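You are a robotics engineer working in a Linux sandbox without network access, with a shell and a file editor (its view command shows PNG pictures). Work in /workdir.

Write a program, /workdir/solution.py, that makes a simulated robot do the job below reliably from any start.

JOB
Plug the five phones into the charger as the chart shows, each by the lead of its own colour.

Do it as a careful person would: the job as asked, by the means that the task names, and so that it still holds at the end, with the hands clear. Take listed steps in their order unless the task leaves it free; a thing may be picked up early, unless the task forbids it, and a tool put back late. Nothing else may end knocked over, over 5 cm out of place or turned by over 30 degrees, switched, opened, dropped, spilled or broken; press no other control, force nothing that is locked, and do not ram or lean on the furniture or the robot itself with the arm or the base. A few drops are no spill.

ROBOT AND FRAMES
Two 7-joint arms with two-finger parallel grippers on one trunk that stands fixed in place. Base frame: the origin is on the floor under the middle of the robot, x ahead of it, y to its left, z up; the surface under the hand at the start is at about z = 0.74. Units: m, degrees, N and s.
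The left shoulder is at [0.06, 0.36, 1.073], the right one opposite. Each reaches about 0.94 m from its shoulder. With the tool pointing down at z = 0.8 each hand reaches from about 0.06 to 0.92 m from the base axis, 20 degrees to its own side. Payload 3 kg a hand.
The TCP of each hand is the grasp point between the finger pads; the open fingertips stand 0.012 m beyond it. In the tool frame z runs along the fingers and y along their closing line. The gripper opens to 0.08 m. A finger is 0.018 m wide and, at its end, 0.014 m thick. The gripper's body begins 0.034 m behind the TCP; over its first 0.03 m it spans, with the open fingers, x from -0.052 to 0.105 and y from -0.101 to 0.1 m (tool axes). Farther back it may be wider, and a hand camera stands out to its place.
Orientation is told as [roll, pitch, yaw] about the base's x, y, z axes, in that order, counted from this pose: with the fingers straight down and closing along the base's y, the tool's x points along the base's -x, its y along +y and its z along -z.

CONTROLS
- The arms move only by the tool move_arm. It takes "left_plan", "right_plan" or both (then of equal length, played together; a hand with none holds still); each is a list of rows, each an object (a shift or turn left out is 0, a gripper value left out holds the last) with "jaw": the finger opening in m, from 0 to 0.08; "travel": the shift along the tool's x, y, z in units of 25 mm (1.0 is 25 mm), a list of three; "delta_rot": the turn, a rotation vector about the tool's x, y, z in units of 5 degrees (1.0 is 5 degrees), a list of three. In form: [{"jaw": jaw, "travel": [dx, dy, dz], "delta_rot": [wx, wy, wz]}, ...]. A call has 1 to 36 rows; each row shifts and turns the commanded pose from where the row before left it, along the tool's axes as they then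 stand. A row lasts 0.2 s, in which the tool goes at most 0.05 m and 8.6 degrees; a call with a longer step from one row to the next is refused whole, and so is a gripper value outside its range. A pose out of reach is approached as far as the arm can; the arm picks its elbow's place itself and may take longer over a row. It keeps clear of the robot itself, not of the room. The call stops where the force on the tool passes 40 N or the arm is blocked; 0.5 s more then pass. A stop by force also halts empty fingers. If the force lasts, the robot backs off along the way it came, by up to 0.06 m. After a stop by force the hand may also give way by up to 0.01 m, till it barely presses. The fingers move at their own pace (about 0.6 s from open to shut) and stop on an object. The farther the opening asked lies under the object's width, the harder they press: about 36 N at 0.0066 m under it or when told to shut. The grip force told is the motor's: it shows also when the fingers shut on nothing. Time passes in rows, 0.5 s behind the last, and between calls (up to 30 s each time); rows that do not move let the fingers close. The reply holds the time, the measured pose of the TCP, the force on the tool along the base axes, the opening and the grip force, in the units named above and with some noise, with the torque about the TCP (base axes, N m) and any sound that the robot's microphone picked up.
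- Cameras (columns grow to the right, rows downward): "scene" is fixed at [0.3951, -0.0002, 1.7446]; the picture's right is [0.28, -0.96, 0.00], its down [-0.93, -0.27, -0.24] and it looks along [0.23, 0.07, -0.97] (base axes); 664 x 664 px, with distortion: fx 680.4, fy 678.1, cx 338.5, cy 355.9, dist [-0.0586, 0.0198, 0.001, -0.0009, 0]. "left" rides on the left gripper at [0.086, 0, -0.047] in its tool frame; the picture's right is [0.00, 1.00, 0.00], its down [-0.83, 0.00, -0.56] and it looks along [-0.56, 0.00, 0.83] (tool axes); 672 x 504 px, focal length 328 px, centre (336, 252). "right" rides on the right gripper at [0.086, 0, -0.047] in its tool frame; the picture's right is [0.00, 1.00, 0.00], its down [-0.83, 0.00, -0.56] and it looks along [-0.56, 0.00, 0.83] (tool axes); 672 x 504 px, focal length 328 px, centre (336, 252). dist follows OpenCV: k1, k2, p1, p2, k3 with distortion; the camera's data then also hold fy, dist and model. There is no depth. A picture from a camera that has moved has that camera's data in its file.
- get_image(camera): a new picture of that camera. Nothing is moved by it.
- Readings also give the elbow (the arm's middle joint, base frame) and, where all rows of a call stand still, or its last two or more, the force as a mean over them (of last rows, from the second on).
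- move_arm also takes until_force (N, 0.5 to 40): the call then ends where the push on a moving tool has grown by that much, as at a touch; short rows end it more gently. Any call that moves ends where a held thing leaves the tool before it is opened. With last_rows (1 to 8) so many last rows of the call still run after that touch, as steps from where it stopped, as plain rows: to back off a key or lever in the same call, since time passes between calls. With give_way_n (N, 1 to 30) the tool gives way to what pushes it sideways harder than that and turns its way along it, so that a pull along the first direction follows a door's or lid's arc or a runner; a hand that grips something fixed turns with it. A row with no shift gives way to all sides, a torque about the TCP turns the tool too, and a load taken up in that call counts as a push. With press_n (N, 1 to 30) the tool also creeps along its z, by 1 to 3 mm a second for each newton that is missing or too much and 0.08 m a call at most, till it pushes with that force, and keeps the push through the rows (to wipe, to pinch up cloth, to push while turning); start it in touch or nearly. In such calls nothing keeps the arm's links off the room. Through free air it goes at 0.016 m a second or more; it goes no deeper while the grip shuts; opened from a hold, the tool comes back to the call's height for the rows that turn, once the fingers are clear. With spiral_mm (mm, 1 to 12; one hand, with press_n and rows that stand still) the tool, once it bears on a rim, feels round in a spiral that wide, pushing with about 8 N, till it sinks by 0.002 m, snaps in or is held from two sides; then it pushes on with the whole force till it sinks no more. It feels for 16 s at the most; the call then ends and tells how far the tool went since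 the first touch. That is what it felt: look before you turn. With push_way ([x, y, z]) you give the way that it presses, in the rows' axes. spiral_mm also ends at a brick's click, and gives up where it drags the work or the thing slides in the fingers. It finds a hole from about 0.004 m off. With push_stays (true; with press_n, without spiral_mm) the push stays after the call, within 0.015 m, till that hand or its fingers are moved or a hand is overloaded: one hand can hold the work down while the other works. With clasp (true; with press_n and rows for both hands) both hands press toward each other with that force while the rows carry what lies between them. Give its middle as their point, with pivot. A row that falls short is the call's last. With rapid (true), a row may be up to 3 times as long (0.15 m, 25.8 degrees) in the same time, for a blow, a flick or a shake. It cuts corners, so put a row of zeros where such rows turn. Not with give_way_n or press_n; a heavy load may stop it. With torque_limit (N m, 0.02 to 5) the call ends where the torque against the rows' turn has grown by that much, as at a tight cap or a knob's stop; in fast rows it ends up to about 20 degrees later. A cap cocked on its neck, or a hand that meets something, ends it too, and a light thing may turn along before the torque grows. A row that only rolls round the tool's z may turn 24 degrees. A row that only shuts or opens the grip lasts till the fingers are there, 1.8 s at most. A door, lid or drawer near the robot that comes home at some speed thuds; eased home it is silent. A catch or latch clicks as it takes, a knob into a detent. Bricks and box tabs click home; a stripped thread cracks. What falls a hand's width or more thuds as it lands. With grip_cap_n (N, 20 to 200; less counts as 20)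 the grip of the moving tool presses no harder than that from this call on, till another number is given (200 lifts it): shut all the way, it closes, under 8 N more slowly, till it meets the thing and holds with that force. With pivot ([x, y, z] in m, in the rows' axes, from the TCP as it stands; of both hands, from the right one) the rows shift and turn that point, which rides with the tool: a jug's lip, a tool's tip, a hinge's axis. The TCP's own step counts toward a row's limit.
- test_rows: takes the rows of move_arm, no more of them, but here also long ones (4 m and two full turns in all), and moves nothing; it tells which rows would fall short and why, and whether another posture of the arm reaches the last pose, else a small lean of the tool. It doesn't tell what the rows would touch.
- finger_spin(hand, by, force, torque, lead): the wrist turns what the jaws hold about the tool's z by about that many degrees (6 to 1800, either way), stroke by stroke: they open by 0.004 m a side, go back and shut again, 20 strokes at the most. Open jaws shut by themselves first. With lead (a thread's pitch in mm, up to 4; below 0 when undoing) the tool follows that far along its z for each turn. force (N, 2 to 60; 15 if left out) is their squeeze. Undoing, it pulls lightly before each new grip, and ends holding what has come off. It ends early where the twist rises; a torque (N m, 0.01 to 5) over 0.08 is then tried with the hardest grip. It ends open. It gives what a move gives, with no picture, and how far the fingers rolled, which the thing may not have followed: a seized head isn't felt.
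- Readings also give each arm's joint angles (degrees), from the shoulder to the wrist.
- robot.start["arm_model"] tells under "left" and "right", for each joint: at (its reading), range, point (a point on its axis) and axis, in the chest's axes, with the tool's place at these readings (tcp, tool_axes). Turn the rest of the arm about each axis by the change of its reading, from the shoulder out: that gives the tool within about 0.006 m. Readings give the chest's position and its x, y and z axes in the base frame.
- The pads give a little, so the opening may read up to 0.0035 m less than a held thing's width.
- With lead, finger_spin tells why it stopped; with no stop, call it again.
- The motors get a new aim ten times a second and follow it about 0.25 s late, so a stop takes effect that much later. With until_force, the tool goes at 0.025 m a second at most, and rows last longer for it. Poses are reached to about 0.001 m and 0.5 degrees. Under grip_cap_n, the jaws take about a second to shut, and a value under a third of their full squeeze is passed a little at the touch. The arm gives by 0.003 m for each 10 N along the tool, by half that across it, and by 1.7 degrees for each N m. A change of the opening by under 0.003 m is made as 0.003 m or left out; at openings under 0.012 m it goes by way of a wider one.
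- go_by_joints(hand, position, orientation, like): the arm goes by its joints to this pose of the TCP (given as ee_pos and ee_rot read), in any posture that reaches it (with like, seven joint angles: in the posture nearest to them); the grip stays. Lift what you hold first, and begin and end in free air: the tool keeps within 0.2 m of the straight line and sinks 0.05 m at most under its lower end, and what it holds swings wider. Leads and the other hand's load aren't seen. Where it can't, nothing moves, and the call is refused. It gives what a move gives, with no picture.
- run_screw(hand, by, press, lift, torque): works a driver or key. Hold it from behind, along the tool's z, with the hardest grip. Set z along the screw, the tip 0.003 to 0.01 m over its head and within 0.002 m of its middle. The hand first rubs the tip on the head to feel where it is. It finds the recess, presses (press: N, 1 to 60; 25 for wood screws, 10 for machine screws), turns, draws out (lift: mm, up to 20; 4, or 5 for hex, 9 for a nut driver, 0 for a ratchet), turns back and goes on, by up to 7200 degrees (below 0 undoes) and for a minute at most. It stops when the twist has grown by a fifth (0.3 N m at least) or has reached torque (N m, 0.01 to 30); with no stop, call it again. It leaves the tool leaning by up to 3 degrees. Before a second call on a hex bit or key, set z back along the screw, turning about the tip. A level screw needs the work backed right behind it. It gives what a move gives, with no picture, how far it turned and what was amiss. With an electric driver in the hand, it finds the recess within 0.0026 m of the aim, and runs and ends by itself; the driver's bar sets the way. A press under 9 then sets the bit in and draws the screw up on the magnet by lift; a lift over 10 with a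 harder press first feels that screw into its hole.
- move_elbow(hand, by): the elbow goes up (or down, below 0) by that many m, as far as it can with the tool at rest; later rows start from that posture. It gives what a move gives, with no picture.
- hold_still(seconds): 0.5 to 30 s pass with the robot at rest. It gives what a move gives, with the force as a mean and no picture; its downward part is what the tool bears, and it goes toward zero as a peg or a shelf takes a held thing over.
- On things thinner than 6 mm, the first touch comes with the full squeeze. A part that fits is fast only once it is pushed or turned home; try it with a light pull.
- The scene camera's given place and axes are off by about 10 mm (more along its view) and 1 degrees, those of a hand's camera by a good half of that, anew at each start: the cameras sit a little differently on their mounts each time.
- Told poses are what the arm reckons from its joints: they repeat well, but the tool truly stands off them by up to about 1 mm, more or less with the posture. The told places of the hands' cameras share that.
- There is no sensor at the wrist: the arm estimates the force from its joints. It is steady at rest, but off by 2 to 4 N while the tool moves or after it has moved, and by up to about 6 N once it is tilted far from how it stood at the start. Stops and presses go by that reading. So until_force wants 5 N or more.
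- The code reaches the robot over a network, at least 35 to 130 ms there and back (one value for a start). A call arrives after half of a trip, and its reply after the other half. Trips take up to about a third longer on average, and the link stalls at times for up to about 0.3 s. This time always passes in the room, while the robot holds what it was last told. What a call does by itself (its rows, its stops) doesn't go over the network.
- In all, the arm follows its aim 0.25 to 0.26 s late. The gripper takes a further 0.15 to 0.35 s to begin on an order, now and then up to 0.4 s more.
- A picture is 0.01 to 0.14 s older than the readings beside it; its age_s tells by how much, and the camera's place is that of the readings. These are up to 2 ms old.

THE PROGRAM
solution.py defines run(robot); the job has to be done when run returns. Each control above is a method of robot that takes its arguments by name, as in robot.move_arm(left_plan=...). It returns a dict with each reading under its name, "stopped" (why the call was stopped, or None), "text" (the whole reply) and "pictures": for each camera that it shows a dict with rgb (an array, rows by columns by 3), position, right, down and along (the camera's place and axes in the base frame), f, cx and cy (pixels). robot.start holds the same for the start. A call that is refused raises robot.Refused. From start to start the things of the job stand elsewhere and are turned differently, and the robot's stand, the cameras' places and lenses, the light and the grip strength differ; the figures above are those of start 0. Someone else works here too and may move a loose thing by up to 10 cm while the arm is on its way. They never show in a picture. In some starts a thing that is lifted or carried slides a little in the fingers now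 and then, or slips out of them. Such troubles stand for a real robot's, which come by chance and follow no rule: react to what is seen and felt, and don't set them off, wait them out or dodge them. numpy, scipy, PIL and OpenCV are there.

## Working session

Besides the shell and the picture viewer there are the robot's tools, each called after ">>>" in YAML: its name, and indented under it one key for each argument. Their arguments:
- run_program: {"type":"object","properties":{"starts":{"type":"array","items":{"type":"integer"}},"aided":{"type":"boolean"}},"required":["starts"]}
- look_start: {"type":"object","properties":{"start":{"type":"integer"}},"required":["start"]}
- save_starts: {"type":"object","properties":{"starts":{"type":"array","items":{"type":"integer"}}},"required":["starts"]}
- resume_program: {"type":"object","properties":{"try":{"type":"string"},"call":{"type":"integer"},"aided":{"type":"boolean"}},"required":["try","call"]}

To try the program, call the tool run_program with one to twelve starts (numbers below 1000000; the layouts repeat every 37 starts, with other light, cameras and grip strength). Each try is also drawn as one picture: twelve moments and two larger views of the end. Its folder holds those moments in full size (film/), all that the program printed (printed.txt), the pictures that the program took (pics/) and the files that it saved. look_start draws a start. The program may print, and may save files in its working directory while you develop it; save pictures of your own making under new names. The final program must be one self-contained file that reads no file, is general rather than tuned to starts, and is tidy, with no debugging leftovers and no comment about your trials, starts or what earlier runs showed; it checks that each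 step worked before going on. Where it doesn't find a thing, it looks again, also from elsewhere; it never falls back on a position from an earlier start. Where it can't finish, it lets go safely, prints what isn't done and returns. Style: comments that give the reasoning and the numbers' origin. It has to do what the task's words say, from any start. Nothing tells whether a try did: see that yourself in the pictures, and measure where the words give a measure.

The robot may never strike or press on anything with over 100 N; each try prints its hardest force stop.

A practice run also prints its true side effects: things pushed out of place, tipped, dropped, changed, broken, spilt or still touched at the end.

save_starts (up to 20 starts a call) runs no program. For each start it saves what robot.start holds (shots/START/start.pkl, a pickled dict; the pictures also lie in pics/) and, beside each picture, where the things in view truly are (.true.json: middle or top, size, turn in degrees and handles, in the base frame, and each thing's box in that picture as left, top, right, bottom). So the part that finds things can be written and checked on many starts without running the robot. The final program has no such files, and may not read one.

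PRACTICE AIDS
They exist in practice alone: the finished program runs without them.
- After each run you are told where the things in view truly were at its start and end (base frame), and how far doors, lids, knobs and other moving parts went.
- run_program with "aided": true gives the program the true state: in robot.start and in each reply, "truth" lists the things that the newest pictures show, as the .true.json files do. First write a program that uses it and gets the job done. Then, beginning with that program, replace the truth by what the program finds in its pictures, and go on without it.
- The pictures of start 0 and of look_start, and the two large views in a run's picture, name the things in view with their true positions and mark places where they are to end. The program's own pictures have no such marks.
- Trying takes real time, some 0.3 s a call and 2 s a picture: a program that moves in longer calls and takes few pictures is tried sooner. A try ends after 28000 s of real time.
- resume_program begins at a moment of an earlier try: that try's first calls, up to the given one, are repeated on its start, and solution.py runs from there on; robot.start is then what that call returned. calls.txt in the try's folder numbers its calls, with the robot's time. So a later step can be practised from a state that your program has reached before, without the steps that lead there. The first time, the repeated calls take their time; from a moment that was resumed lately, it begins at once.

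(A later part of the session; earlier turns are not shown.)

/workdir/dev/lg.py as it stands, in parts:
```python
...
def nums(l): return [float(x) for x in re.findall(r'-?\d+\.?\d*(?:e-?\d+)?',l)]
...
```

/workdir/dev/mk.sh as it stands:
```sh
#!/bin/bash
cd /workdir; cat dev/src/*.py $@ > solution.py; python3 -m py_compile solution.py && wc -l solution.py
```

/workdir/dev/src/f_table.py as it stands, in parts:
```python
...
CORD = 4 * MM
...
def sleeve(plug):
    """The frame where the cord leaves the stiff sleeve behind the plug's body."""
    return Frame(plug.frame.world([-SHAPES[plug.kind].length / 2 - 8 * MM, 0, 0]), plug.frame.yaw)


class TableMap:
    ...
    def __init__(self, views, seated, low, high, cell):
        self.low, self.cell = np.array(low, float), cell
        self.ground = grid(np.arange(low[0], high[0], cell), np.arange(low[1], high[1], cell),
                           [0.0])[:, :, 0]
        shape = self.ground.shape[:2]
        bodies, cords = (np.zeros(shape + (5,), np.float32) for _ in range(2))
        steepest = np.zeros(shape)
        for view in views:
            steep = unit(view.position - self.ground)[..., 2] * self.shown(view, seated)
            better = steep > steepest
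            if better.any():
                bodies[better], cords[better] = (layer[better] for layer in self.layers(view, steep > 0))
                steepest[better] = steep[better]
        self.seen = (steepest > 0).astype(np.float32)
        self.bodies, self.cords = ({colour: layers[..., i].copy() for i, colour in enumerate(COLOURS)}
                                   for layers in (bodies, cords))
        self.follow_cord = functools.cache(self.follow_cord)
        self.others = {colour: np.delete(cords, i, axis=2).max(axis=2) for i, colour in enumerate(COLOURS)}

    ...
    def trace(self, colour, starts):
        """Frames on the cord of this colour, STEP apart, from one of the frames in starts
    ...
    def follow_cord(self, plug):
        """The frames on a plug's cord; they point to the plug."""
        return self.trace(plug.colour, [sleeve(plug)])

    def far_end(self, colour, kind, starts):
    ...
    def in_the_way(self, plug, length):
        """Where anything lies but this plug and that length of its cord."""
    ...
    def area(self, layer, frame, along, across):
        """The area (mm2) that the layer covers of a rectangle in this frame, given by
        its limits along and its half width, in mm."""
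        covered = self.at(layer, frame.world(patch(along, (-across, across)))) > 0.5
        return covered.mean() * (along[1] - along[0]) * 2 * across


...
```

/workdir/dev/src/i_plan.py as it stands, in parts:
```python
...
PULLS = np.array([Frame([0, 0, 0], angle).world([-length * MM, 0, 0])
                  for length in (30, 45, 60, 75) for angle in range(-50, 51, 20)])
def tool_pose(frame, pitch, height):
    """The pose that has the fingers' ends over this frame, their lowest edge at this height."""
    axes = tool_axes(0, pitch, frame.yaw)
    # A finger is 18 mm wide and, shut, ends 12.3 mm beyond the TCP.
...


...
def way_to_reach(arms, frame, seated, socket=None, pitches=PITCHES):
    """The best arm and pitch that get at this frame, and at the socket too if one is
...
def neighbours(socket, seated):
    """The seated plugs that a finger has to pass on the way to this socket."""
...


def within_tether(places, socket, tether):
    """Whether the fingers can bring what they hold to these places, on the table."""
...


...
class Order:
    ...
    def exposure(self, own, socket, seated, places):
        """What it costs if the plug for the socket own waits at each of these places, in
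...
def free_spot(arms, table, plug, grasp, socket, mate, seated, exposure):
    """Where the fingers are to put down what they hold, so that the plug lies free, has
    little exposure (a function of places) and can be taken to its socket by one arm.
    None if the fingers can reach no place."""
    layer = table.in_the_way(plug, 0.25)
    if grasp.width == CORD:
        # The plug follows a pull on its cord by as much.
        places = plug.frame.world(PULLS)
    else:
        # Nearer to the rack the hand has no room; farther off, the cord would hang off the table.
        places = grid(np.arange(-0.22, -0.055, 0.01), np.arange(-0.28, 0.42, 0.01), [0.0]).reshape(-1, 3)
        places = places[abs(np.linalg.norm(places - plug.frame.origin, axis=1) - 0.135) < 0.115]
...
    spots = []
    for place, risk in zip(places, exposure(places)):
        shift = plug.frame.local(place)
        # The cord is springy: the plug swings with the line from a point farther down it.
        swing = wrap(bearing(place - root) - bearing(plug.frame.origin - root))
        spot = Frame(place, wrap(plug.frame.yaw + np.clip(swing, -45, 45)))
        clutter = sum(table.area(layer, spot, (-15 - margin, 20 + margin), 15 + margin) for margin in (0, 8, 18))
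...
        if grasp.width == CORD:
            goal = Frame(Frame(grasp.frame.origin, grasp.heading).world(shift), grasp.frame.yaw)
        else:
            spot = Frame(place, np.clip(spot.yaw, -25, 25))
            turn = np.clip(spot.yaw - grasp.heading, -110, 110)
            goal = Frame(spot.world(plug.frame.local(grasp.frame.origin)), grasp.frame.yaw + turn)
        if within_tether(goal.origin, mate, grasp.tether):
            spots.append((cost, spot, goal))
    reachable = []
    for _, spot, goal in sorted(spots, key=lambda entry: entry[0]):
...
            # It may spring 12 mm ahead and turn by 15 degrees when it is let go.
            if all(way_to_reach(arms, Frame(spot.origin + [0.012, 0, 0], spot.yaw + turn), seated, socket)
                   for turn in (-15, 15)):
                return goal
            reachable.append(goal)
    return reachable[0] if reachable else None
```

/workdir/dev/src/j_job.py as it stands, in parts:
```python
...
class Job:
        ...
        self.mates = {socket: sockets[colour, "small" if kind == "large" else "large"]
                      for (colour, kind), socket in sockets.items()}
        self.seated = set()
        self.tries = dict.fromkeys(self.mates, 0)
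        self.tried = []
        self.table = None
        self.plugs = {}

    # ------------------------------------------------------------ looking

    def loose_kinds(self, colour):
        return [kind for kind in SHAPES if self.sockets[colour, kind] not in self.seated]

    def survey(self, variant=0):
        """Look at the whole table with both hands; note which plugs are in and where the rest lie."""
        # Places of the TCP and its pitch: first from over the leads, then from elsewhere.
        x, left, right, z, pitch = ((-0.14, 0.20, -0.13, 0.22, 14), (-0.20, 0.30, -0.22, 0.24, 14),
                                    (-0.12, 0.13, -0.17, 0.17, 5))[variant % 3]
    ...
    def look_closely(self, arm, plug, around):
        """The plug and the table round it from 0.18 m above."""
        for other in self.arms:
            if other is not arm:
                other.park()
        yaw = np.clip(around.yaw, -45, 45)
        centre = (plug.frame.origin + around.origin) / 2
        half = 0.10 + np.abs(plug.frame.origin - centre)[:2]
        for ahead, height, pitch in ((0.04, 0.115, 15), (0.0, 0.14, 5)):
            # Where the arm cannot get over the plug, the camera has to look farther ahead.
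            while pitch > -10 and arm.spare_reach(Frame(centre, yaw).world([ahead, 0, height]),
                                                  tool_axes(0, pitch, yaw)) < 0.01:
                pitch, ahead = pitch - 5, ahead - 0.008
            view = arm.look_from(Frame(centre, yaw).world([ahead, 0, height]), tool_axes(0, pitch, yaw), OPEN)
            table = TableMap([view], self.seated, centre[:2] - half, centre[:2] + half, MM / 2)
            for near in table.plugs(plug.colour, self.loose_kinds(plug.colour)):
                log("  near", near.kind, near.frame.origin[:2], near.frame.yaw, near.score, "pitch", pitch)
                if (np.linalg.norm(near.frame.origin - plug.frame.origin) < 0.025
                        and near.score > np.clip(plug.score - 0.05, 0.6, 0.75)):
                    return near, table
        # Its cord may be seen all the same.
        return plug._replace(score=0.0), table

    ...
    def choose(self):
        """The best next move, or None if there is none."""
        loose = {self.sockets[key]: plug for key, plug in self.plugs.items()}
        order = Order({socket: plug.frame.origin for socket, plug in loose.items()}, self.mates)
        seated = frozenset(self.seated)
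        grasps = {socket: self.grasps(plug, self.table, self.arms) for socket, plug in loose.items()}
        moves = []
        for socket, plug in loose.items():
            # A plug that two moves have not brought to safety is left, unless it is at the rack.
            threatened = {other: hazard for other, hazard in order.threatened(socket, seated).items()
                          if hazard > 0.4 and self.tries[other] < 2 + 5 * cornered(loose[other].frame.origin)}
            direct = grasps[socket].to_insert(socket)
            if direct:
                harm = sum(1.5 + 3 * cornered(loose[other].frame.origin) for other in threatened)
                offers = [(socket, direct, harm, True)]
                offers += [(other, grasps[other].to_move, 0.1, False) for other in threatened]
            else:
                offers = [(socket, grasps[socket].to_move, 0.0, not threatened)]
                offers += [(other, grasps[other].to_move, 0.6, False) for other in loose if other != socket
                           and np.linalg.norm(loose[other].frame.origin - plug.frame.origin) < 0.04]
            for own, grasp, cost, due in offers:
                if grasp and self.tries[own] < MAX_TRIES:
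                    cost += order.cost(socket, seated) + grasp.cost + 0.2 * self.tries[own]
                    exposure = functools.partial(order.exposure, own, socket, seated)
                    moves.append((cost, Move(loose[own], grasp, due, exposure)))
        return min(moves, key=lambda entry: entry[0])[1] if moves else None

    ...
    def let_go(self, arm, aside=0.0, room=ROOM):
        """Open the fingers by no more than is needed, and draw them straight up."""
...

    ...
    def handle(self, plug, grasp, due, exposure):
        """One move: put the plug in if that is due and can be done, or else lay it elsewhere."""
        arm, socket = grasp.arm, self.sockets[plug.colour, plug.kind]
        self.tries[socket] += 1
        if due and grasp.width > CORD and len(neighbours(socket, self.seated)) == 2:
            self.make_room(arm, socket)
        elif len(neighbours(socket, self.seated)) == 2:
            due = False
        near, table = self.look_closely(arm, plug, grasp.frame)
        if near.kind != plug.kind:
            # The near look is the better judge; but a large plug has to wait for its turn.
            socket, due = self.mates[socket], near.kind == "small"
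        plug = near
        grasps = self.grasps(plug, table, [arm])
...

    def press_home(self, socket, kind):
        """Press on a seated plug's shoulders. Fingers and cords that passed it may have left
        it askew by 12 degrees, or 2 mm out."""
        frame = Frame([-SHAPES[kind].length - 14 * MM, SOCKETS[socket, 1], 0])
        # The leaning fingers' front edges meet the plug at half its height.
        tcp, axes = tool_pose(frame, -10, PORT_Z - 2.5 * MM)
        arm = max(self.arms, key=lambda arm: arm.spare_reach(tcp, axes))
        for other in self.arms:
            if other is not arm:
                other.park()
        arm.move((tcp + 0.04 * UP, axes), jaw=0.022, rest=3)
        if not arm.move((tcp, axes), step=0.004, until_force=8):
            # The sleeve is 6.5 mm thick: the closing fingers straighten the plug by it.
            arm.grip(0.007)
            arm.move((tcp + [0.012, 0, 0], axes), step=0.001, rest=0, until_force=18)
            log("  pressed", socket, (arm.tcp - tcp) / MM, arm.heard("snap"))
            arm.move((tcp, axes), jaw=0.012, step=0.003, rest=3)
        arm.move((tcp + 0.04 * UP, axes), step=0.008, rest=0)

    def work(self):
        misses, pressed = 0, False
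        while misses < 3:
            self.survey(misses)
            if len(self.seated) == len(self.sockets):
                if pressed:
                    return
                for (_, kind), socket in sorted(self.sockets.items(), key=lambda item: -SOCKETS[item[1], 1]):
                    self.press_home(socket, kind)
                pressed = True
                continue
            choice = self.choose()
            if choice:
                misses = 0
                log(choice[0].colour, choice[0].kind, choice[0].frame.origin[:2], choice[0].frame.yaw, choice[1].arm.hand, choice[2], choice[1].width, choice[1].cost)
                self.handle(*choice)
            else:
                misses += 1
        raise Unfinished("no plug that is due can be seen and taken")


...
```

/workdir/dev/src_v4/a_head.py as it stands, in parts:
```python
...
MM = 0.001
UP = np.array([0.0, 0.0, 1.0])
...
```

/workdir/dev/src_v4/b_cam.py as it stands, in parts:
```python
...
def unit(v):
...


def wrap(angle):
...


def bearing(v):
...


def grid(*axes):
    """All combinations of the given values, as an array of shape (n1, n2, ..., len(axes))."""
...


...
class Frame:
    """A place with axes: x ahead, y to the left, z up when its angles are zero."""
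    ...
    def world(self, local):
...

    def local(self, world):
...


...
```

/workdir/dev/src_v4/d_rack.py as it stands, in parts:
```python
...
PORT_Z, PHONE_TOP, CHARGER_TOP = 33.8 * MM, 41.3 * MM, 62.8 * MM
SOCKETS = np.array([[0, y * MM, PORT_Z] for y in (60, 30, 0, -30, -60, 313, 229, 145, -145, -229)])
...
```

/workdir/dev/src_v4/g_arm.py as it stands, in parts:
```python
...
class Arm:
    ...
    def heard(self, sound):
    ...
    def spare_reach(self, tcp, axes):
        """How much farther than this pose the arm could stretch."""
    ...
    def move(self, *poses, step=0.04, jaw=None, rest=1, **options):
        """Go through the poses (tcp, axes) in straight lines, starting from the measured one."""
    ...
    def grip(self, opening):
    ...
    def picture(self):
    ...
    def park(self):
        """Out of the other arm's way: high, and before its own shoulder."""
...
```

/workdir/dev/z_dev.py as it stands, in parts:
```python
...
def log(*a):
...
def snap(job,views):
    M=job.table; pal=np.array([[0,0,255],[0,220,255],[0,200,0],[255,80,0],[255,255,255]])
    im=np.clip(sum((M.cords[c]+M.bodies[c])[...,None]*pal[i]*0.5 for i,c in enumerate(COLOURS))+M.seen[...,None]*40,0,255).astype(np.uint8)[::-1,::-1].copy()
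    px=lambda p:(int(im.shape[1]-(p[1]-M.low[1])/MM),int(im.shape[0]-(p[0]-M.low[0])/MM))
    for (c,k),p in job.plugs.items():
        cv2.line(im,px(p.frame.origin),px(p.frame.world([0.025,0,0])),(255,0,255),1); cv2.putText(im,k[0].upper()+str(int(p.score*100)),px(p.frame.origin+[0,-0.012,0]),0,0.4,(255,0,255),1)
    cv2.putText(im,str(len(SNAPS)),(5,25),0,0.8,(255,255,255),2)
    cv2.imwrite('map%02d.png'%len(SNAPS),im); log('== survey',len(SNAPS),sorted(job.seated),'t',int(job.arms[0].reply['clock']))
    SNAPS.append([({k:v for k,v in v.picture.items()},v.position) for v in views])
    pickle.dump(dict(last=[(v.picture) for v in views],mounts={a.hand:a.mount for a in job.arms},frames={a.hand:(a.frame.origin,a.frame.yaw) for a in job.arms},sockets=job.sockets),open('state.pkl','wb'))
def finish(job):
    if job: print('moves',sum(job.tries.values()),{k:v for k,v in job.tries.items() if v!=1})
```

View /workdir/v/a.png

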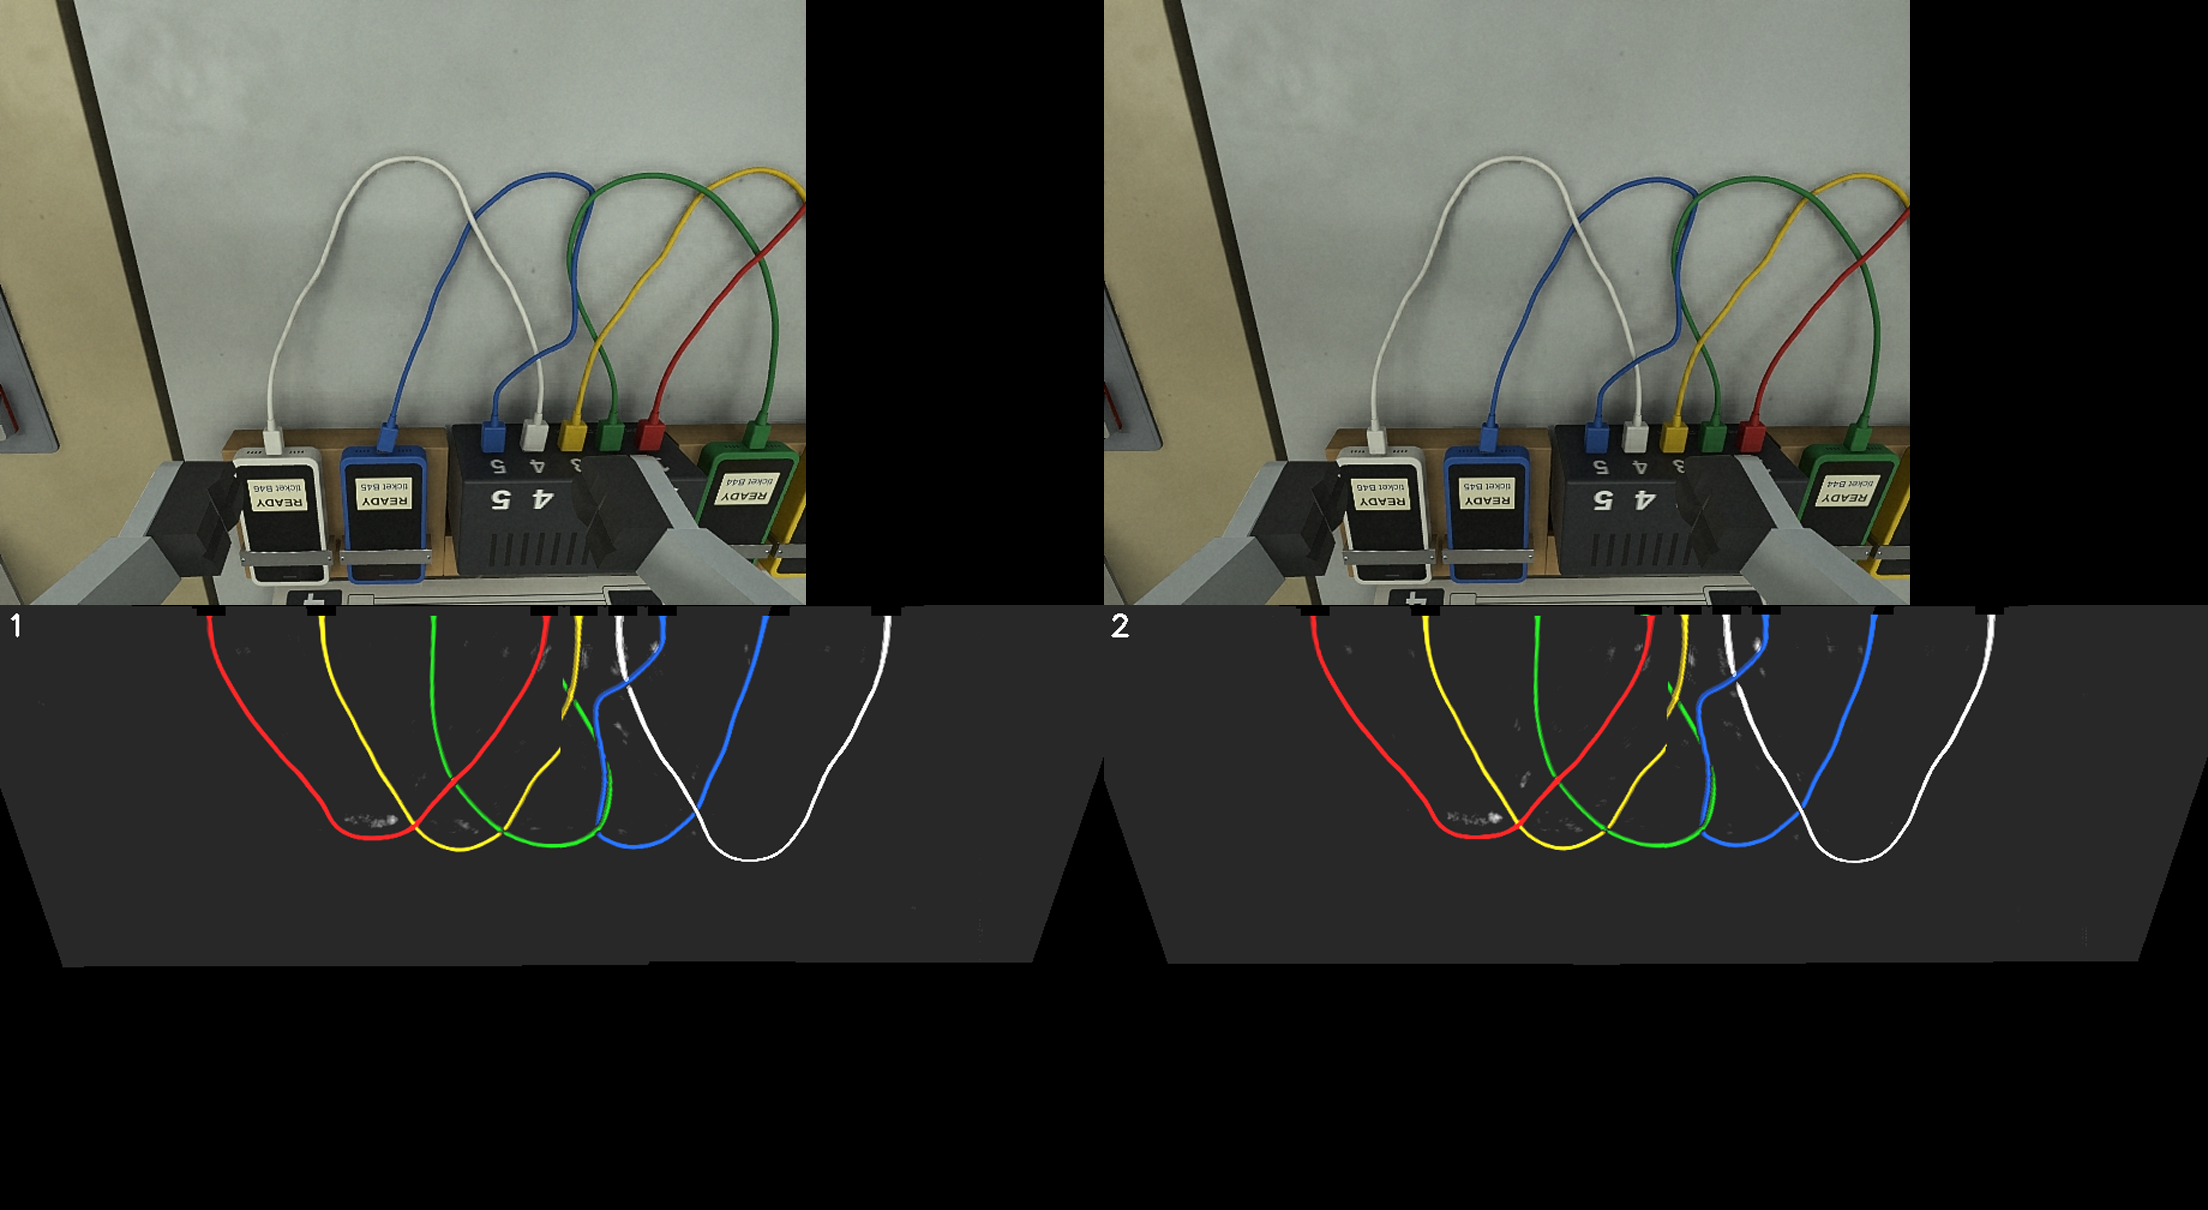

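```bash
cd /workdir; python3 - <<'E'
p='dev/src/j_job.py'; s=open(p).read()
a=s.index('    def press_home'); b=s.index('    def work')
s=s[:a]+'''    def press_home(self, socket):
        """Straighten a seated plug and press it in once more: fingers and cords that passed
        it may have left it askew, or 2 mm out."""
        # A phone's plug is pinched by its body. In the charger there is no room for that: the
        # fingers close round the 6.5 mm sleeve, and press on the shoulders at half their height.
        x, opening, pinch = (-0.038, 0.022, 0.007) if socket < 5 else (-0.018, 0.034, 0.0)
        tcp, axes = tool_pose(Frame([x, SOCKETS[socket, 1], 0]), -10, PORT_Z - 2.5 * MM)
        arm = max(self.arms, key=lambda arm: arm.spare_reach(tcp, axes))
        self.clear_for(arm)
        arm.move((tcp + 0.04 * UP, axes), jaw=opening, rest=3)
        if not arm.move((tcp, axes), step=0.004, until_force=8):
            arm.grip(pinch)
            arm.move((tcp + [0.012, 0, 0], axes), step=0.001, rest=0, until_force=18)
            log("  pressed", socket, (arm.tcp - tcp) / MM, arm.heard("snap"))
        self.let_go(arm, room=4 * MM)

'''+s[b:]
s=s.replace('''                for (_, kind), socket in sorted(self.sockets.items(), key=lambda item: -SOCKETS[item[1], 1]):
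                    self.press_home(socket, kind)
''','''                for socket in np.argsort(SOCKETS[:, 1]):
                    self.press_home(socket)
''')
s=s.replace('''        for other in self.arms:
            if other is not arm:
                other.park()
        yaw =''','''        self.clear_for(arm)
        yaw =''')
s=s.replace('''    # ------------------------------------------------------------ looking
''','''    def clear_for(self, arm):
        for other in self.arms:
            if other is not arm:
                other.park()

    # ------------------------------------------------------------ looking
''')
s=s.replace('''        if due and grasp.width > CORD and len(neighbours(socket, self.seated)) == 2:
''','''        self.clear_for(arm)
        if due and grasp.width > CORD and len(neighbours(socket, self.seated)) == 2:
''')
s=s.replace('''        self.clear_for(arm)
        yaw =''','''        yaw =''')
open(p,'w').write(s)
E
dev/mk.sh dev/z_dev.py
```

```text
1482 solution.py
```

>>> run_program:
  starts: [33,34,35,36,54,55,57,58,59,60]
  aided: true

```text
start 33: the program ran to its end; ended at 857 s after 439 calls; force stops 0; side effects: none; picture: runs/031_start33/film.png
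truly, at the start (base frame, m): red charging lead middle [0.579, 0.389, 0.742]; red small plug middle [0.708, 0.347, 0.744], turned -121.0 degrees; red large plug middle [0.675, 0.292, 0.744], turned -121.0 degrees; yellow charging lead middle [0.51, 0.244, 0.742]; yellow small plug middle [0.644, 0.226, 0.744], turned -111.0 degrees; yellow large plug middle [0.621, 0.166, 0.744], turned -111.0 degrees; green charging lead middle [0.585, 0.118, 0.742]; green small plug middle [0.72, 0.115, 0.744], turned -105.0 degrees; green large plug middle [0.704, 0.053, 0.744], turned -105.0 degrees; blue charging lead middle [0.586, -0.101, 0.745]; blue small plug middle [0.718, -0.086, 0.744], turned -70.0 degrees; blue large plug middle [0.696, -0.025, 0.744], turned -70.0 degrees; white charging lead middle [0.483, -0.097, 0.741]; white small plug middle [0.618, -0.112, 0.744], turned -83.0 degrees; white large plug middle [0.61, -0.048, 0.744], turned -83.0 degrees
truly, at the end (base frame, m): red charging lead middle [0.661, 0.231, 0.757]; red small plug middle [0.776, 0.357, 0.774], turned -90.0 degrees; red large plug middle [0.777, 0.104, 0.774], turned -90.0 degrees; yellow charging lead middle [0.657, 0.16, 0.757]; yellow small plug middle [0.776, 0.273, 0.774], turned -90.0 degrees; yellow large plug middle [0.777, 0.044, 0.774], turned -90.0 degrees; green charging lead middle [0.648, 0.128, 0.755]; green small plug middle [0.776, 0.189, 0.774], turned -90.0 degrees; green large plug middle [0.776, 0.074, 0.774], turned -90.0 degrees; blue charging lead middle [0.649, -0.073, 0.758]; blue small plug middle [0.776, -0.101, 0.774], turned -90.0 degrees; blue large plug middle [0.777, -0.016, 0.774], turned -90.0 degrees; white charging lead middle [0.653, -0.085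, 0.756]; white small plug middle [0.776, -0.185, 0.774], turned -90.0 degrees; white large plug middle [0.776, 0.014, 0.774], turned -90.0 degrees; phone body middle [0.577, -0.468, 0.748], turned -90.0 degrees
truly, parts that move: brown box right front ear turns from 90 (shut) to 0 (open) degrees: -0 at the start, -0 to -0 on the way, -0 at the end; brown box right side turns from 90 (shut) to 0 (open) degrees: 0 at the start, 0 to 0 on the way, 0 at the end
All five phones are plugged in as the chart shows.
moves 15 {0: 2, 2: 2, 3: 2, 4: 3}

start 34: the simulator could not run this start; take another

start 35: the simulator could not run this start; take another

start 36: the program ran to its end; ended at 699 s after 373 calls; force stops 0; side effects: none; picture: runs/031_start36/film.png
truly, at the start (base frame, m): red charging lead middle [0.489, 0.177, 0.742]; red small plug middle [0.623, 0.199, 0.744], turned -94.0 degrees; red large plug middle [0.619, 0.135, 0.744], turned -94.0 degrees; yellow charging lead middle [0.563, -0.035, 0.742]; yellow small plug middle [0.668, 0.039, 0.744], turned -73.0 degrees; yellow large plug middle [0.705, -0.013, 0.744], turned -68.0 degrees; green charging lead middle [0.551, -0.096, 0.744]; green small plug middle [0.673, -0.091, 0.744], turned -108.0 degrees; green large plug middle [0.684, -0.155, 0.744], turned -105.0 degrees; blue charging lead middle [0.518, -0.328, 0.742]; blue small plug middle [0.649, -0.295, 0.744], turned -62.0 degrees; blue large plug middle [0.62, -0.238, 0.744], turned -62.0 degrees; white charging lead middle [0.542, -0.457, 0.742]; white small plug middle [0.674, -0.423, 0.744], turned -62.0 degrees; white large plug middle [0.644, -0.367, 0.744], turned -62.0 degrees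; boxed battery middle [0.649, 0.36, 0.748], turned -90.0 degrees
truly, at the end (base frame, m): red charging lead middle [0.611, 0.031, 0.758]; red small plug middle [0.726, 0.157, 0.774], turned -90.0 degrees; red large plug middle [0.727, -0.096, 0.774], turned -90.0 degrees; yellow charging lead middle [0.607, -0.04, 0.756]; yellow small plug middle [0.726, 0.073, 0.774], turned -90.0 degrees; yellow large plug middle [0.727, -0.156, 0.774], turned -90.0 degrees; green charging lead middle [0.598, -0.073, 0.755]; green small plug middle [0.726, -0.011, 0.774], turned -90.0 degrees; green large plug middle [0.727, -0.126, 0.774], turned -90.0 degrees; blue charging lead middle [0.597, -0.264, 0.755]; blue small plug middle [0.726, -0.301, 0.774], turned -90.0 degrees; blue large plug middle [0.727, -0.216, 0.774], turned -90.0 degrees; white charging lead middle [0.603, -0.287, 0.758]; white small plug middle [0.726, -0.385, 0.774], turned -90.0 degrees; white large plug middle [0.726, -0.186, 0.774], turned -90.0 degrees; brown box right front ear middle [0.513, 0.482, 0.741], turned to -0.0 degrees (shut 90.0, open 0.0)
truly, parts that move: brown box right side turns from 90 (shut) to 0 (open) degrees: 0 at the start, 0 to 0 on the way, 0 at the end; brown box right lid wing turns from 90 (shut) to 0 (open) degrees: 0 at the start, 0 to 0 on the way, 0 at the end; brown box lid turns from 90 (shut) to 0 (open) degrees: -0 at the start, -0 to -0 on the way, -0 at the end; brown box right front ear turns from 90 (shut) to 0 (open) degrees: -0 at the start, -0 to -0 on the way, -0 at the end
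All five phones are plugged in as the chart shows.
moves 12 {7: 3}

start 54: the simulator could not run this start; take another

start 55: the program ran to its end; ended at 933 s after 492 calls; force stops 0; side effects: none; picture: runs/031_start55/film.png
truly, at the start (base frame, m): red charging lead middle [0.604, 0.229, 0.742]; red small plug middle [0.721, 0.298, 0.744], turned -73.0 degrees; red large plug middle [0.74, 0.237, 0.744], turned -73.0 degrees; yellow charging lead middle [0.527, 0.061, 0.743]; yellow small plug middle [0.62, 0.159, 0.744], turned -57.0 degrees; yellow large plug middle [0.654, 0.106, 0.745], turned -57.0 degrees; green charging lead middle [0.602, 0.122, 0.744]; green small plug middle [0.731, 0.084, 0.744], turned -126.0 degrees; green large plug middle [0.692, 0.033, 0.744], turned -126.0 degrees; blue charging lead middle [0.612, 0.029, 0.743]; blue small plug middle [0.701, -0.072, 0.744], turned -125.0 degrees; blue large plug middle [0.738, -0.02, 0.744], turned -125.0 degrees; white charging lead middle [0.567, -0.259, 0.742]; white small plug middle [0.702, -0.276, 0.744], turned -84.0 degrees; white large plug middle [0.695, -0.213, 0.744], turned -84.0 degrees
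truly, at the end (base frame, m): red charging lead middle [0.66, 0.181, 0.758]; red small plug middle [0.776, 0.307, 0.774], turned -90.0 degrees; red large plug middle [0.776, 0.054, 0.775], turned -90.0 degrees; yellow charging lead middle [0.658, 0.105, 0.756]; yellow small plug middle [0.776, 0.223, 0.774], turned -90.0 degrees; yellow large plug middle [0.776, -0.005, 0.774], turned -90.0 degrees; green charging lead middle [0.65, 0.087, 0.757]; green small plug middle [0.776, 0.139, 0.774], turned -90.0 degrees; green large plug middle [0.776, 0.024, 0.775], turned -91.0 degrees; blue charging lead middle [0.648, -0.121, 0.756]; blue small plug middle [0.776, -0.151, 0.774], turned -90.0 degrees; blue large plug middle [0.777, -0.066, 0.774], turned -90.0 degrees; white charging lead middle [0.653, -0.135, 0.756]; white small plug middle [0.776, -0.235, 0.774], turned -90.0 degrees; white large plug middle [0.777, -0.036, 0.774], turned -90.0 degrees; phone body middle [0.577, -0.518, 0.748], turned -90.0 degrees
truly, parts that move: brown box right front ear turns from 90 (shut) to 0 (open) degrees: -0 at the start, -0 to -0 on the way, -0 at the end; brown box inner wall turns from 90 (shut) to 0 (open) degrees: -0 at the start, -0 to -0 on the way, -0 at the end
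All five phones are plugged in as the chart shows.
moves 19 {0: 3, 1: 3, 2: 4, 4: 3}

start 57: the program ran to its end; ended at 971 s after 505 calls; force stops 0; side effects: none; picture: runs/031_start57/film.png
truly, at the start (base frame, m): red charging lead middle [0.446, 0.198, 0.743]; red small plug middle [0.55, 0.28, 0.744], turned -56.0 degrees; red large plug middle [0.571, 0.245, 0.745], turned -60.0 degrees; yellow charging lead middle [0.494, 0.155, 0.743]; yellow small plug middle [0.625, 0.175, 0.744], turned -99.0 degrees; yellow large plug middle [0.625, 0.114, 0.745], turned -89.0 degrees; green charging lead middle [0.547, 0.082, 0.743]; green small plug middle [0.679, 0.069, 0.744], turned -105.0 degrees; green large plug middle [0.662, 0.008, 0.744], turned -107.0 degrees; blue charging lead middle [0.52, -0.177, 0.743]; blue small plug middle [0.644, -0.13, 0.744], turned -62.0 degrees; blue large plug middle [0.614, -0.075, 0.744], turned -59.0 degrees; white charging lead middle [0.585, -0.183, 0.743]; white small plug middle [0.712, -0.226, 0.744], turned -95.0 degrees; white large plug middle [0.72, -0.163, 0.744], turned -97.0 degrees; boxed battery middle [0.649, 0.51, 0.748], turned -90.0 degrees
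truly, at the end (base frame, m): red charging lead middle [0.61, 0.181, 0.759]; red small plug middle [0.726, 0.307, 0.774], turned -90.0 degrees; red large plug middle [0.726, 0.054, 0.775], turned -91.0 degrees; yellow charging lead middle [0.607, 0.109, 0.757]; yellow small plug middle [0.726, 0.223, 0.774], turned -90.0 degrees; yellow large plug middle [0.726, -0.006, 0.774], turned -90.0 degrees; green charging lead middle [0.598, 0.082, 0.755]; green small plug middle [0.726, 0.139, 0.774], turned -90.0 degrees; green large plug middle [0.727, 0.024, 0.774], turned -90.0 degrees; blue charging lead middle [0.602, -0.096, 0.756]; blue small plug middle [0.726, -0.151, 0.774], turned -90.0 degrees; blue large plug middle [0.726, -0.066, 0.774], turned -90.0 degrees; white charging lead middle [0.606, -0.143, 0.758]; white small plug middle [0.726, -0.235, 0.774], turned -90.0 degrees; white large plug middle [0.727, -0.036, 0.774], turned -90.0 degrees; phone body middle [0.527, -0.518, 0.748], turned -90.0 degrees
All five phones are plugged in as the chart shows.
moves 19 {0: 2, 2: 3, 3: 3, 4: 4, 8: 2}

start 58: the program ran to its end; ended at 695 s after 376 calls; force stops 0; side effects: none; picture: runs/031_start58/film.png
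truly, at the start (base frame, m): red charging lead middle [0.526, 0.312, 0.742]; red small plug middle [0.659, 0.34, 0.744], turned -92.0 degrees; red large plug middle [0.657, 0.276, 0.744], turned -92.0 degrees; yellow charging lead middle [0.562, 0.191, 0.742]; yellow small plug middle [0.695, 0.216, 0.744], turned -93.0 degrees; yellow large plug middle [0.692, 0.152, 0.744], turned -93.0 degrees; green charging lead middle [0.53, 0.086, 0.742]; green small plug middle [0.653, 0.031, 0.744], turned -128.0 degrees; green large plug middle [0.614, -0.02, 0.744], turned -128.0 degrees; blue charging lead middle [0.583, -0.131, 0.742]; blue small plug middle [0.722, -0.131, 0.744], turned -68.0 degrees; blue large plug middle [0.698, -0.072, 0.744], turned -68.0 degrees; white charging lead middle [0.466, -0.192, 0.742]; white small plug middle [0.585, -0.258, 0.744], turned -105.0 degrees; white large plug middle [0.602, -0.196, 0.744], turned -105.0 degrees; boxed battery middle [0.649, 0.51, 0.748], turned -90.0 degrees
truly, at the end (base frame, m): red charging lead middle [0.611, 0.181, 0.757]; red small plug middle [0.726, 0.307, 0.774], turned -90.0 degrees; red large plug middle [0.727, 0.054, 0.774], turned -90.0 degrees; yellow charging lead middle [0.607, 0.109, 0.757]; yellow small plug middle [0.726, 0.223, 0.774], turned -90.0 degrees; yellow large plug middle [0.726, -0.006, 0.774], turned -90.0 degrees; green charging lead middle [0.597, 0.085, 0.754]; green small plug middle [0.726, 0.139, 0.774], turned -90.0 degrees; green large plug middle [0.726, 0.024, 0.773], turned -90.0 degrees; blue charging lead middle [0.598, -0.094, 0.754]; blue small plug middle [0.726, -0.151, 0.774], turned -90.0 degrees; blue large plug middle [0.726, -0.066, 0.774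], turned -90.0 degrees; white charging lead middle [0.603, -0.137, 0.757]; white small plug middle [0.726, -0.235, 0.774], turned -90.0 degrees; white large plug middle [0.726, -0.036, 0.773], turned -90.0 degrees; phone body middle [0.527, -0.518, 0.748], turned -90.0 degrees
All five phones are plugged in as the chart shows.
moves 12 {2: 3}

start 59: the simulator could not run this start; take another

start 60: the simulator could not run this start; take another
```

```bash
cd /workdir; python3 dev/lg.py -q runs/031_*
```

```text
031_start33: rS | wS | bS | #3 rL -112,250,-29 L WAIT MOVE p-10 ->-143,261,-25 | yS | gL | #6 yL -164,121,-38 L WAIT MOVE p-10 ->-183,171,-25 | gS | yL | #9 bL -93,-70,43 R WAIT MOVE p-10 ->-103,-101,25 | #10 wL -165,-74,48 L D p-10 high no7 (0,0,2)no7 (8,0,1.3)no10 (16,0,2.3)no10 ->-148,-74,25 | #11 bL -42,-74,23 R WAIT MOVE p-18 ->-103,-101,21 | wL | rL | bL | #15 9:0 8:0 4:6 3:5 2:6 1:5 0:6 7:-0 6:-0 5:-0 | #16
031_start34: wS | bS | #2 yS -124,105,-30 L WAIT MOVE p-10 ->-143,199,10 | gS | #4 rL -58,315,25 L WAIT MOVE p-10 ->-103,260,6 | rS | #6 rL -86,252,2 L WAIT MOVE p-10 ->-113,260,4 | yS | #8 yL -151,51,-27 L WAIT MOVE p-10 high c0.1 ->-163,-9,-25 | gL | yL | #11 bL -107,-42,20 R WAIT MOVE p-10 ->-123,-11,25 | wL | bL | #14 rL -98,250,-6 L
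031_start35: rS | bS | #2 wL -55,-218,-26 R WAIT MOVE p-10 ->-113,-179,-19 | wS | #4 rL -150,179,-29 L WAIT MOVE p-10 high c0.5 ->-193,251,-10 | yS | #6 yL -67,109,-29 L WAIT MOVE p-10 ->-153,170,0 | gS | #8 wL -83,-167,-3 R WAIT MOVE p-10 ->-113,-180,-6 | #9 wL -96,-169,4 R WAIT MOVE p-10 ->-123,-180,4 | bL | #11 gL -124,-80,-63 R WAIT MOVE p-10 ->-143,-9,-25 | wL | #13 yL -134,153,-30 L cord nearl0.74 MOVEcord@-227,211 p0 c1.0 gap2.1 ->-286,198,-38
031_start36: yS | rS | bS | wS | gL | #5 gS -60,68,-22 R WAIT MOVE p-10 ->-103,159,22 | #6 gS -102,160,23 R WAIT MOVE p-10 ->-123,149,22 | yL | gS | bL | rL | #11 wL -93,-211,17 R [spread 0.0194] D p-10 high OK10 | #12 9:1 8:0 4:6 3:6 2:6 1:7 0:7 7:-0 6:0 5:1 | #13
031_start54: wS | bS | gS | #3 yL -41,210,-23 L WAIT MOVE p-10 ->-103,191,-25 | #4 yS -24,271,-18 L WAIT MOVE p-10 ->-73,231,-25 | rS | #6 rL -176,231,-40 L WAIT MOVE p-10 ->-193,261,-25 | #7 rL -185,248,-57 L WAIT MOVE p-10 ->-223,261,-25 | yS | gL | yL | #11 bL -117,-30,16 R WAIT MOVE p-10 ->-143,-11,25 | wL | bL
031_start55: rS | wS | bS | #3 rL -48,241,16 L WAIT MOVE p-10 ->-103,259,25 | #4 rL -80,250,7 L WAIT MOVE p-10 ->-123,259,11 | yS | #6 yL -142,88,62 L WAIT MOVE p-10 ->-153,-1,17 | gS | #8 gL -99,-22,-13 R WAIT MOVE p-10 high c0.4 ->-103,89,25 | #9 yL -142,-20,-26 R WAIT MOVE p-10 high c0.3 ->-103,40,4 | #10 bL -20,17,-34 L cord MOVEcord@-47,34 p-18 c0.5 gap2.5 ->-82,62,-28 | wL | #12 bL -48,66,12 L WAIT cord MOVEcord@-73,61 p0 c0.5 gap1.9 ->-87,34,12 | #13 gL -51,95,9 L WAIT MOVE p-18 c0.2 ->-95,91,14 | #14 yL -100,22,-13 L WAIT MOVE p-10 high t10 c0.7 ->-195,78,-25 | bL | yL | gL | rL | #19 9:1 8:1 4:6 3:6 2:5 1:6 0:6 7:0 6:0 5:-0 | #20
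031_start57: rS | wS | #2 rL -128,226,-26 L WAIT MOVE p-10 ->-143,261,-17 | yS | #4 wL -18,-157,-7 R WAIT MOVE p-18 ->-163,-41,25 | #5 yL -113,119,2 L WAIT MOVE p-10 high ->-163,169,24 | gS | #7 bS -115,-106,15 R cord MOVEcord@-139,-112 p0 c0.5 gap1.8 ->-151,-139,15 | bS | #9 bL -119,-61,20 R cord MOVEcord@-144,-70 p0 c0.5 gap1.4 ->-188,-77,19 | #10 yL -114,152,0 L WAIT MOVE p-10 high c0.4 ->-103,179,11 | gL | #12 yL -99,175,12 L D p-10 high c0.3 no8 (0,0,2)no8 (8,0,1.3)OK10 | rL | #14 wL -119,-34,110 R WAIT cord MOVEcord@-111,-60 p0 c0.5 gap1.4 ->-123,-119,-71 | #15 bL -148,-39,45 R WAIT MOVE p-10 ->-163,-11,25 | #16 wL -97,-70,80 R D p-10 high t-10 c0.2 no-0 (0,0,2)no3 (8,0,1.3)OK8 | #17 bL -132,40,26 L cord nearl0.73 MOVEcord@-176,17 p0 c0.7 gap2.2 ->-183,-28,31 | bL | #19 9:1 8:1 4:5 3:5 2:5 1:6 0:6 7:-0 6:-0 5:-1 | #20
031_start58: yS | rS | wS | #3 yL -46,158,-2 L WAIT MOVE p-10 ->-103,180,7 | bS | #5 yL -86,171,2 L WAIT MOVE p-10 ->-143,170,-7 | gS | bL | wL | gL | #10 yL -125,151,-27 L [spread 0.02] D p-10 high c0.2 OK1 | rL | #12 9:0 8:1 4:5 3:5 2:5 1:5 0:6 7:-0 6:0 5:0 | #13
031_start59: rS | wS | bS | #3 rL -20,258,-3 L WAIT MOVE p-10 ->-143,259,15 | #4 yL -102,127,10 R WAIT MOVE p-10 ->-103,149,18 | #5 rL -118,238,-20 L WAIT MOVE p-10 ->-163,261,-24 | #6 yS -112,191,10 L D p-10 | yS | #8 yL -83,144,-5 R WAIT MOVE p-10 ->-103,179,10 | #9 yL -87,172,1 L WAIT MOVE p-10 ->-113,180,1 | gS | #11 bL -143,45,40 R WAIT MOVE p-10 ->-193,-31,25 | yL | #13 bL -185,-13,63 R WAIT MOVE p-10 c0.2 ->-185,32,25 | #14 gL -86,-60,-17 R
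031_start60: #0 rS -114,317,-24 L D p-10 no6 (0,0,2)no4 (8,0,1.3)no5 (16,0,2.3)no6 (0,0,-2.5)no6 (0,1.5,0)no4 (0,-1.5,0)no5 (-8,0,-4.5)no8 (23,0,2.3)no6 ->-133,331,-22 | yS | wS | bS | #4 yL -144,107,-29 R WAIT MOVE p-10 ->-223,81,-25 | gS | rS | #7 bL -64,37,12 R WAIT MOVE p-10 high c0.3 ->-133,59,25 | wL | #9 gL -31,80,39 R WAIT cord MOVEcord@-61,58 p-25 c0.6 gap2.2 ->-115,6,34 | #10 bL -128,62,40 R WAIT MOVE p-10 ->-183,-31,11 | #11 yL -199,64,-78 L D p-10 high gap15.5
```

```bash
cd /workdir; for s in 34 35 54 59 60 33 58; do echo == $s; ls -la --time-style=full-iso runs/031_start$s | awk '{print $7,$9}' | grep -v map | tr '\n' ';' | cut -c1-420; echo; cat runs/031_start$s/printed.txt 2>/dev/null | tail -3; tail -2 runs/031_start$s/calls.txt 2>/dev/null; tail -2 runs/031_start$s/log.txt; done; df -h /workdir /tmp | cat; du -sh runs; free -m
```

```text
== 34
 ;22:21:21.141333557 .;22:11:17.877311509 ..;22:21:27.385333786 .link;22:21:21.353333565 log.txt;22:21:27.361333785 pics;22:10:46.815379377 printed.txt;22:10:46.438879399 solution.py;22:21:21.149333558 state.pkl;

== survey 14 [1, 2, 3, 4, 5, 6, 7, 8, 9] t 577
red large [-0.098  0.25 ] -6.25 left True 0.017 0.1
== 35
 ;22:20:50.729332446 .;22:11:17.877311509 ..;22:21:23.373333639 .link;22:21:04.113332935 log.txt;22:21:23.371648175 pics;22:10:11.260330246 printed.txt;22:10:10.864131230 solution.py;22:20:50.736257780 state.pkl;

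  gap 0.0021
  put down at [-0.286  0.198] -38.25
== 54
 ;22:20:53.441332545 .;22:11:17.877311509 ..;22:31:43.569356307 .link;22:21:22.193333596 log.txt;22:20:57.487075178 pics;22:10:10.177309034 printed.txt;22:10:09.816486942 solution.py;22:20:53.445640799 state.pkl;

  gap 0.016
  pushed 0 0 0 [13.78  0.23 -0.46] True
== 59
 ;22:21:19.869333511 .;22:11:17.877311509 ..;22:21:24.929333696 .link;22:21:20.441333532 log.txt;22:21:24.904049904 pics;22:10:48.288877119 printed.txt;22:10:47.949884129 solution.py;22:21:19.877110423 state.pkl;

== survey 14 [2, 5, 6, 7, 8, 9] t 577
green large [-0.086 -0.06 ] -17.75 right True 0.017 0.1
== 60
 ;22:21:13.161333266 .;22:11:17.877311509 ..;22:31:43.561356306 .link;22:21:23.381955054 log.txt;22:21:17.161222295 pics;22:10:11.615169715 printed.txt;22:10:11.255077546 solution.py;22:21:13.166411123 state.pkl;

  down [-0.4  -0.3  -0.84] None
  gap 0.0155
== 33
 ;22:37:23.485368730 .;22:11:17.877311509 ..;00:00:00.000000000 calls.txt;22:37:23.449368729 film;00:00:00.000000000 film.png;22:36:35.362777096 log.txt;22:36:34.793366951 pics;22:36:39.377367118 printed.txt;22:10:43.040235852 solution.py;22:36:35.365179636 state.pkl;

All five phones are plugged in as the chart shows.
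moves 15 {0: 2, 2: 2, 3: 2, 4: 3}
438 853.7 s move_arm
439 856.7 s move_arm
  pressed 5 [-0.162 -0.379 -0.397] False
== survey 16 [0, 1, 2, 3, 4, 5, 6, 7, 8, 9] t 846
== 58
 ;22:34:16.893361911 .;22:11:17.877311509 ..;00:00:00.000000000 calls.txt;22:34:16.857361909 film;00:00:00.000000000 film.png;22:33:46.969360817 log.txt;22:33:46.337360794 pics;22:33:51.733360991 printed.txt;22:11:17.882952005 solution.py;22:33:46.971877913 state.pkl;

All five phones are plugged in as the chart shows.
moves 12 {2: 3}
375 692.0 s move_arm
376 695.4 s move_arm
  pressed 5 [ 0.38 -0.19  0.67] False
== survey 13 [0, 1, 2, 3, 4, 5, 6, 7, 8, 9] t 684
Filesystem      Size  Used Avail Use% Mounted on
/dev/vda        252G  4.6G   77G   6% /
/dev/vda        252G  4.6G   77G   6% /
2.9G	runs
               total        used        free      shared  buff/cache   available
Mem:            3984         337        3645          13         230        3647
Swap:              0           0           0
```

```bash
cd /workdir; python3 - <<'E'
p='dev/src/f_table.py'; s=open(p).read()
s=s.replace("        self.follow_cord = functools.cache(self.follow_cord)\n","        self.followed = {}\n")
s=s.replace('''        return self.trace(plug.colour, [sleeve(plug)])
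''','''        if plug not in self.followed:
            self.followed[plug] = self.trace(plug.colour, [sleeve(plug)])
        return self.followed[plug]
''')
open(p,'w').write(s)
p='dev/src/i_plan.py'; s=open(p).read()
a=s.index("    layer = table.in_the_way(plug, 0.25)")
s=s[:a]+'''    layer = table.in_the_way(plug, 0.25)
    if grasp.width == CORD:
        # The plug follows a pull on its cord by as much.
        places = plug.frame.world(PULLS)
    else:
        # Nearer to the rack the hand has no room; farther off, the cord would hang off the table.
        places = grid(np.arange(-0.2, -0.055, 0.01), np.arange(-0.28, 0.42, 0.01), [0.0]).reshape(-1, 3)
        places = places[abs(np.linalg.norm(places - plug.frame.origin, axis=1) - 0.135) < 0.115]
    root = ([plug.frame] + table.follow_cord(plug)[:18])[-1].world([-0.02, 0, 0])
    spots = []
    for place, risk in zip(places, exposure(places)):
        shift = plug.frame.local(place)
        # The cord is springy: the plug swings with the line from a point farther down it.
        swing = wrap(bearing(place - root) - bearing(plug.frame.origin - root))
        spot = Frame(place, wrap(plug.frame.yaw + np.clip(swing, -45, 45)))
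        clutter = sum(table.area(layer, spot, (-15 - margin, 20 + margin), 15 + margin) for margin in (0, 8, 18))
        cost = clutter / 300 + 4 * np.linalg.norm(shift) + 1.5 * risk + max(abs(spot.yaw) - 30, 0) / 100
        if grasp.width == CORD:
            goal = Frame(Frame(grasp.frame.origin, grasp.heading).world(shift), grasp.frame.yaw)
        else:
            spot = Frame(place, np.clip(spot.yaw, -25, 25))
            turn = np.clip(spot.yaw - grasp.heading, -110, 110)
            # Let go, the plug springs back by a quarter of the way, or 20 mm at most.
            way = place - plug.frame.origin
            beyond = unit(way) * min(np.linalg.norm(way) / 3, 0.02)
            goal = Frame(spot.world(plug.frame.local(grasp.frame.origin)) + beyond, grasp.frame.yaw + turn)
        if within_tether(goal.origin, mate, grasp.tether):
            spots.append((cost, spot, goal))
    reachable = []
    for _, spot, goal in sorted(spots, key=lambda entry: entry[0]):
        if way_to_reach([grasp.arm], goal, seated, pitches=[grasp.pitch]):
            # It may end 12 mm ahead of that place, and turned by 15 degrees.
            if all(way_to_reach(arms, Frame(spot.origin + [0.012, 0, 0], spot.yaw + turn), seated, socket)
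                   for turn in (-15, 15)):
                return goal
            reachable.append(goal)
    return reachable[0] if reachable else None
'''
open(p,'w').write(s)
p='dev/src/j_job.py'; s=open(p).read()
s=s.replace("if hazard > 0.4 and","if hazard > 0.55 and")
open(p,'w').write(s)
p='dev/z_dev.py'; s=open(p).read()
s=s.replace("    SNAPS.append([({k:v for k,v in v.picture.items()},v.position) for v in views])\n","    SNAPS.append(0)\n")
s=s.replace("    if job: print('moves',","    import resource\n    if job: print('MB',resource.getrusage(0).ru_maxrss//1024,'moves',")
open(p,'w').write(s)
E
cat > dev/sp.py <<'E'
# spring-back statistics: put-down goal vs next seen place of the same plug
import sys,re,numpy as np
from lg import nums
for d in sys.argv[1:]:
    last={}; cur=None; n=0
    for l in open(d+'/log.txt'):
        w=l.split(); v=nums(l)
        if w[0] in('red','green','blue','white','yellow'):
            n+=1; cur=(w[0],w[1]); p=np.array(v[:2])*1e3
            if cur in last:
                p0,g,k=last.pop(cur); way=g-p0; u=way/np.linalg.norm(way); e=p-g
                print(d[-7:],cur[0][0]+cur[1][0],'after',n-k,'way',way.round(),'err',e.round(),'along %.0f'%(e@u))
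        elif w[0]=='grasp': body=v[5]>0.005; gp=np.array(v[:2])*1e3
        elif w[0]=='put' and body: last[cur]=(p,np.array(v[:2])*1e3+p-gp,n)
E
cd dev; python3 sp.py ../runs/031_* | awk '$4<=2' | head -30
```

```text
start33 yl after 2 way [-17.  48.] err [  8. -17.] along -19
start33 bl after 2 way [ -7. -29.] err [58. 25.] along -38
start33 wl after 2 way [25.  7.] err [3. 6.] along 5
start34 rl after 2 way [-42. -53.] err [ 14. -10.] along -1
start34 yl after 2 way [-10. -61.] err [1. 1.] along -1
start34 bl after 2 way [-13.  32.] err [3. 2.] along 1
start35 wl after 1 way [-26. -13.] err [13. 11.] along -17
start36 gs after 1 way [-41.  91.] err [-1.  1.] along 1
start36 gs after 2 way [-20. -10.] err [10.  7.] along -12
start54 rl after 1 way [-15.  29.] err [  6. -12.] along -13
start54 bl after 2 way [-23.  19.] err [4. 5.] along 0
start55 rl after 1 way [-53.  19.] err [ 21. -10.] along -23
start55 yl after 2 way [-101.   58.] err [-4. -7.] along -0
start57 yl after 2 way [13. 26.] err [ 2. -3.] along -2
start57 bl after 2 way [-12.  30.] err [28. 49.] along 35
start58 yl after 2 way [-54.  22.] err [14. -9.] along -16
start59 rl after 2 way [-119.    1.] err [ 21. -21.] along -21
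start59 yl after 1 way [-17.  35.] err [13. -7.] along -12
start59 bl after 2 way [-48. -75.] err [ 6. 17.] along -18
```

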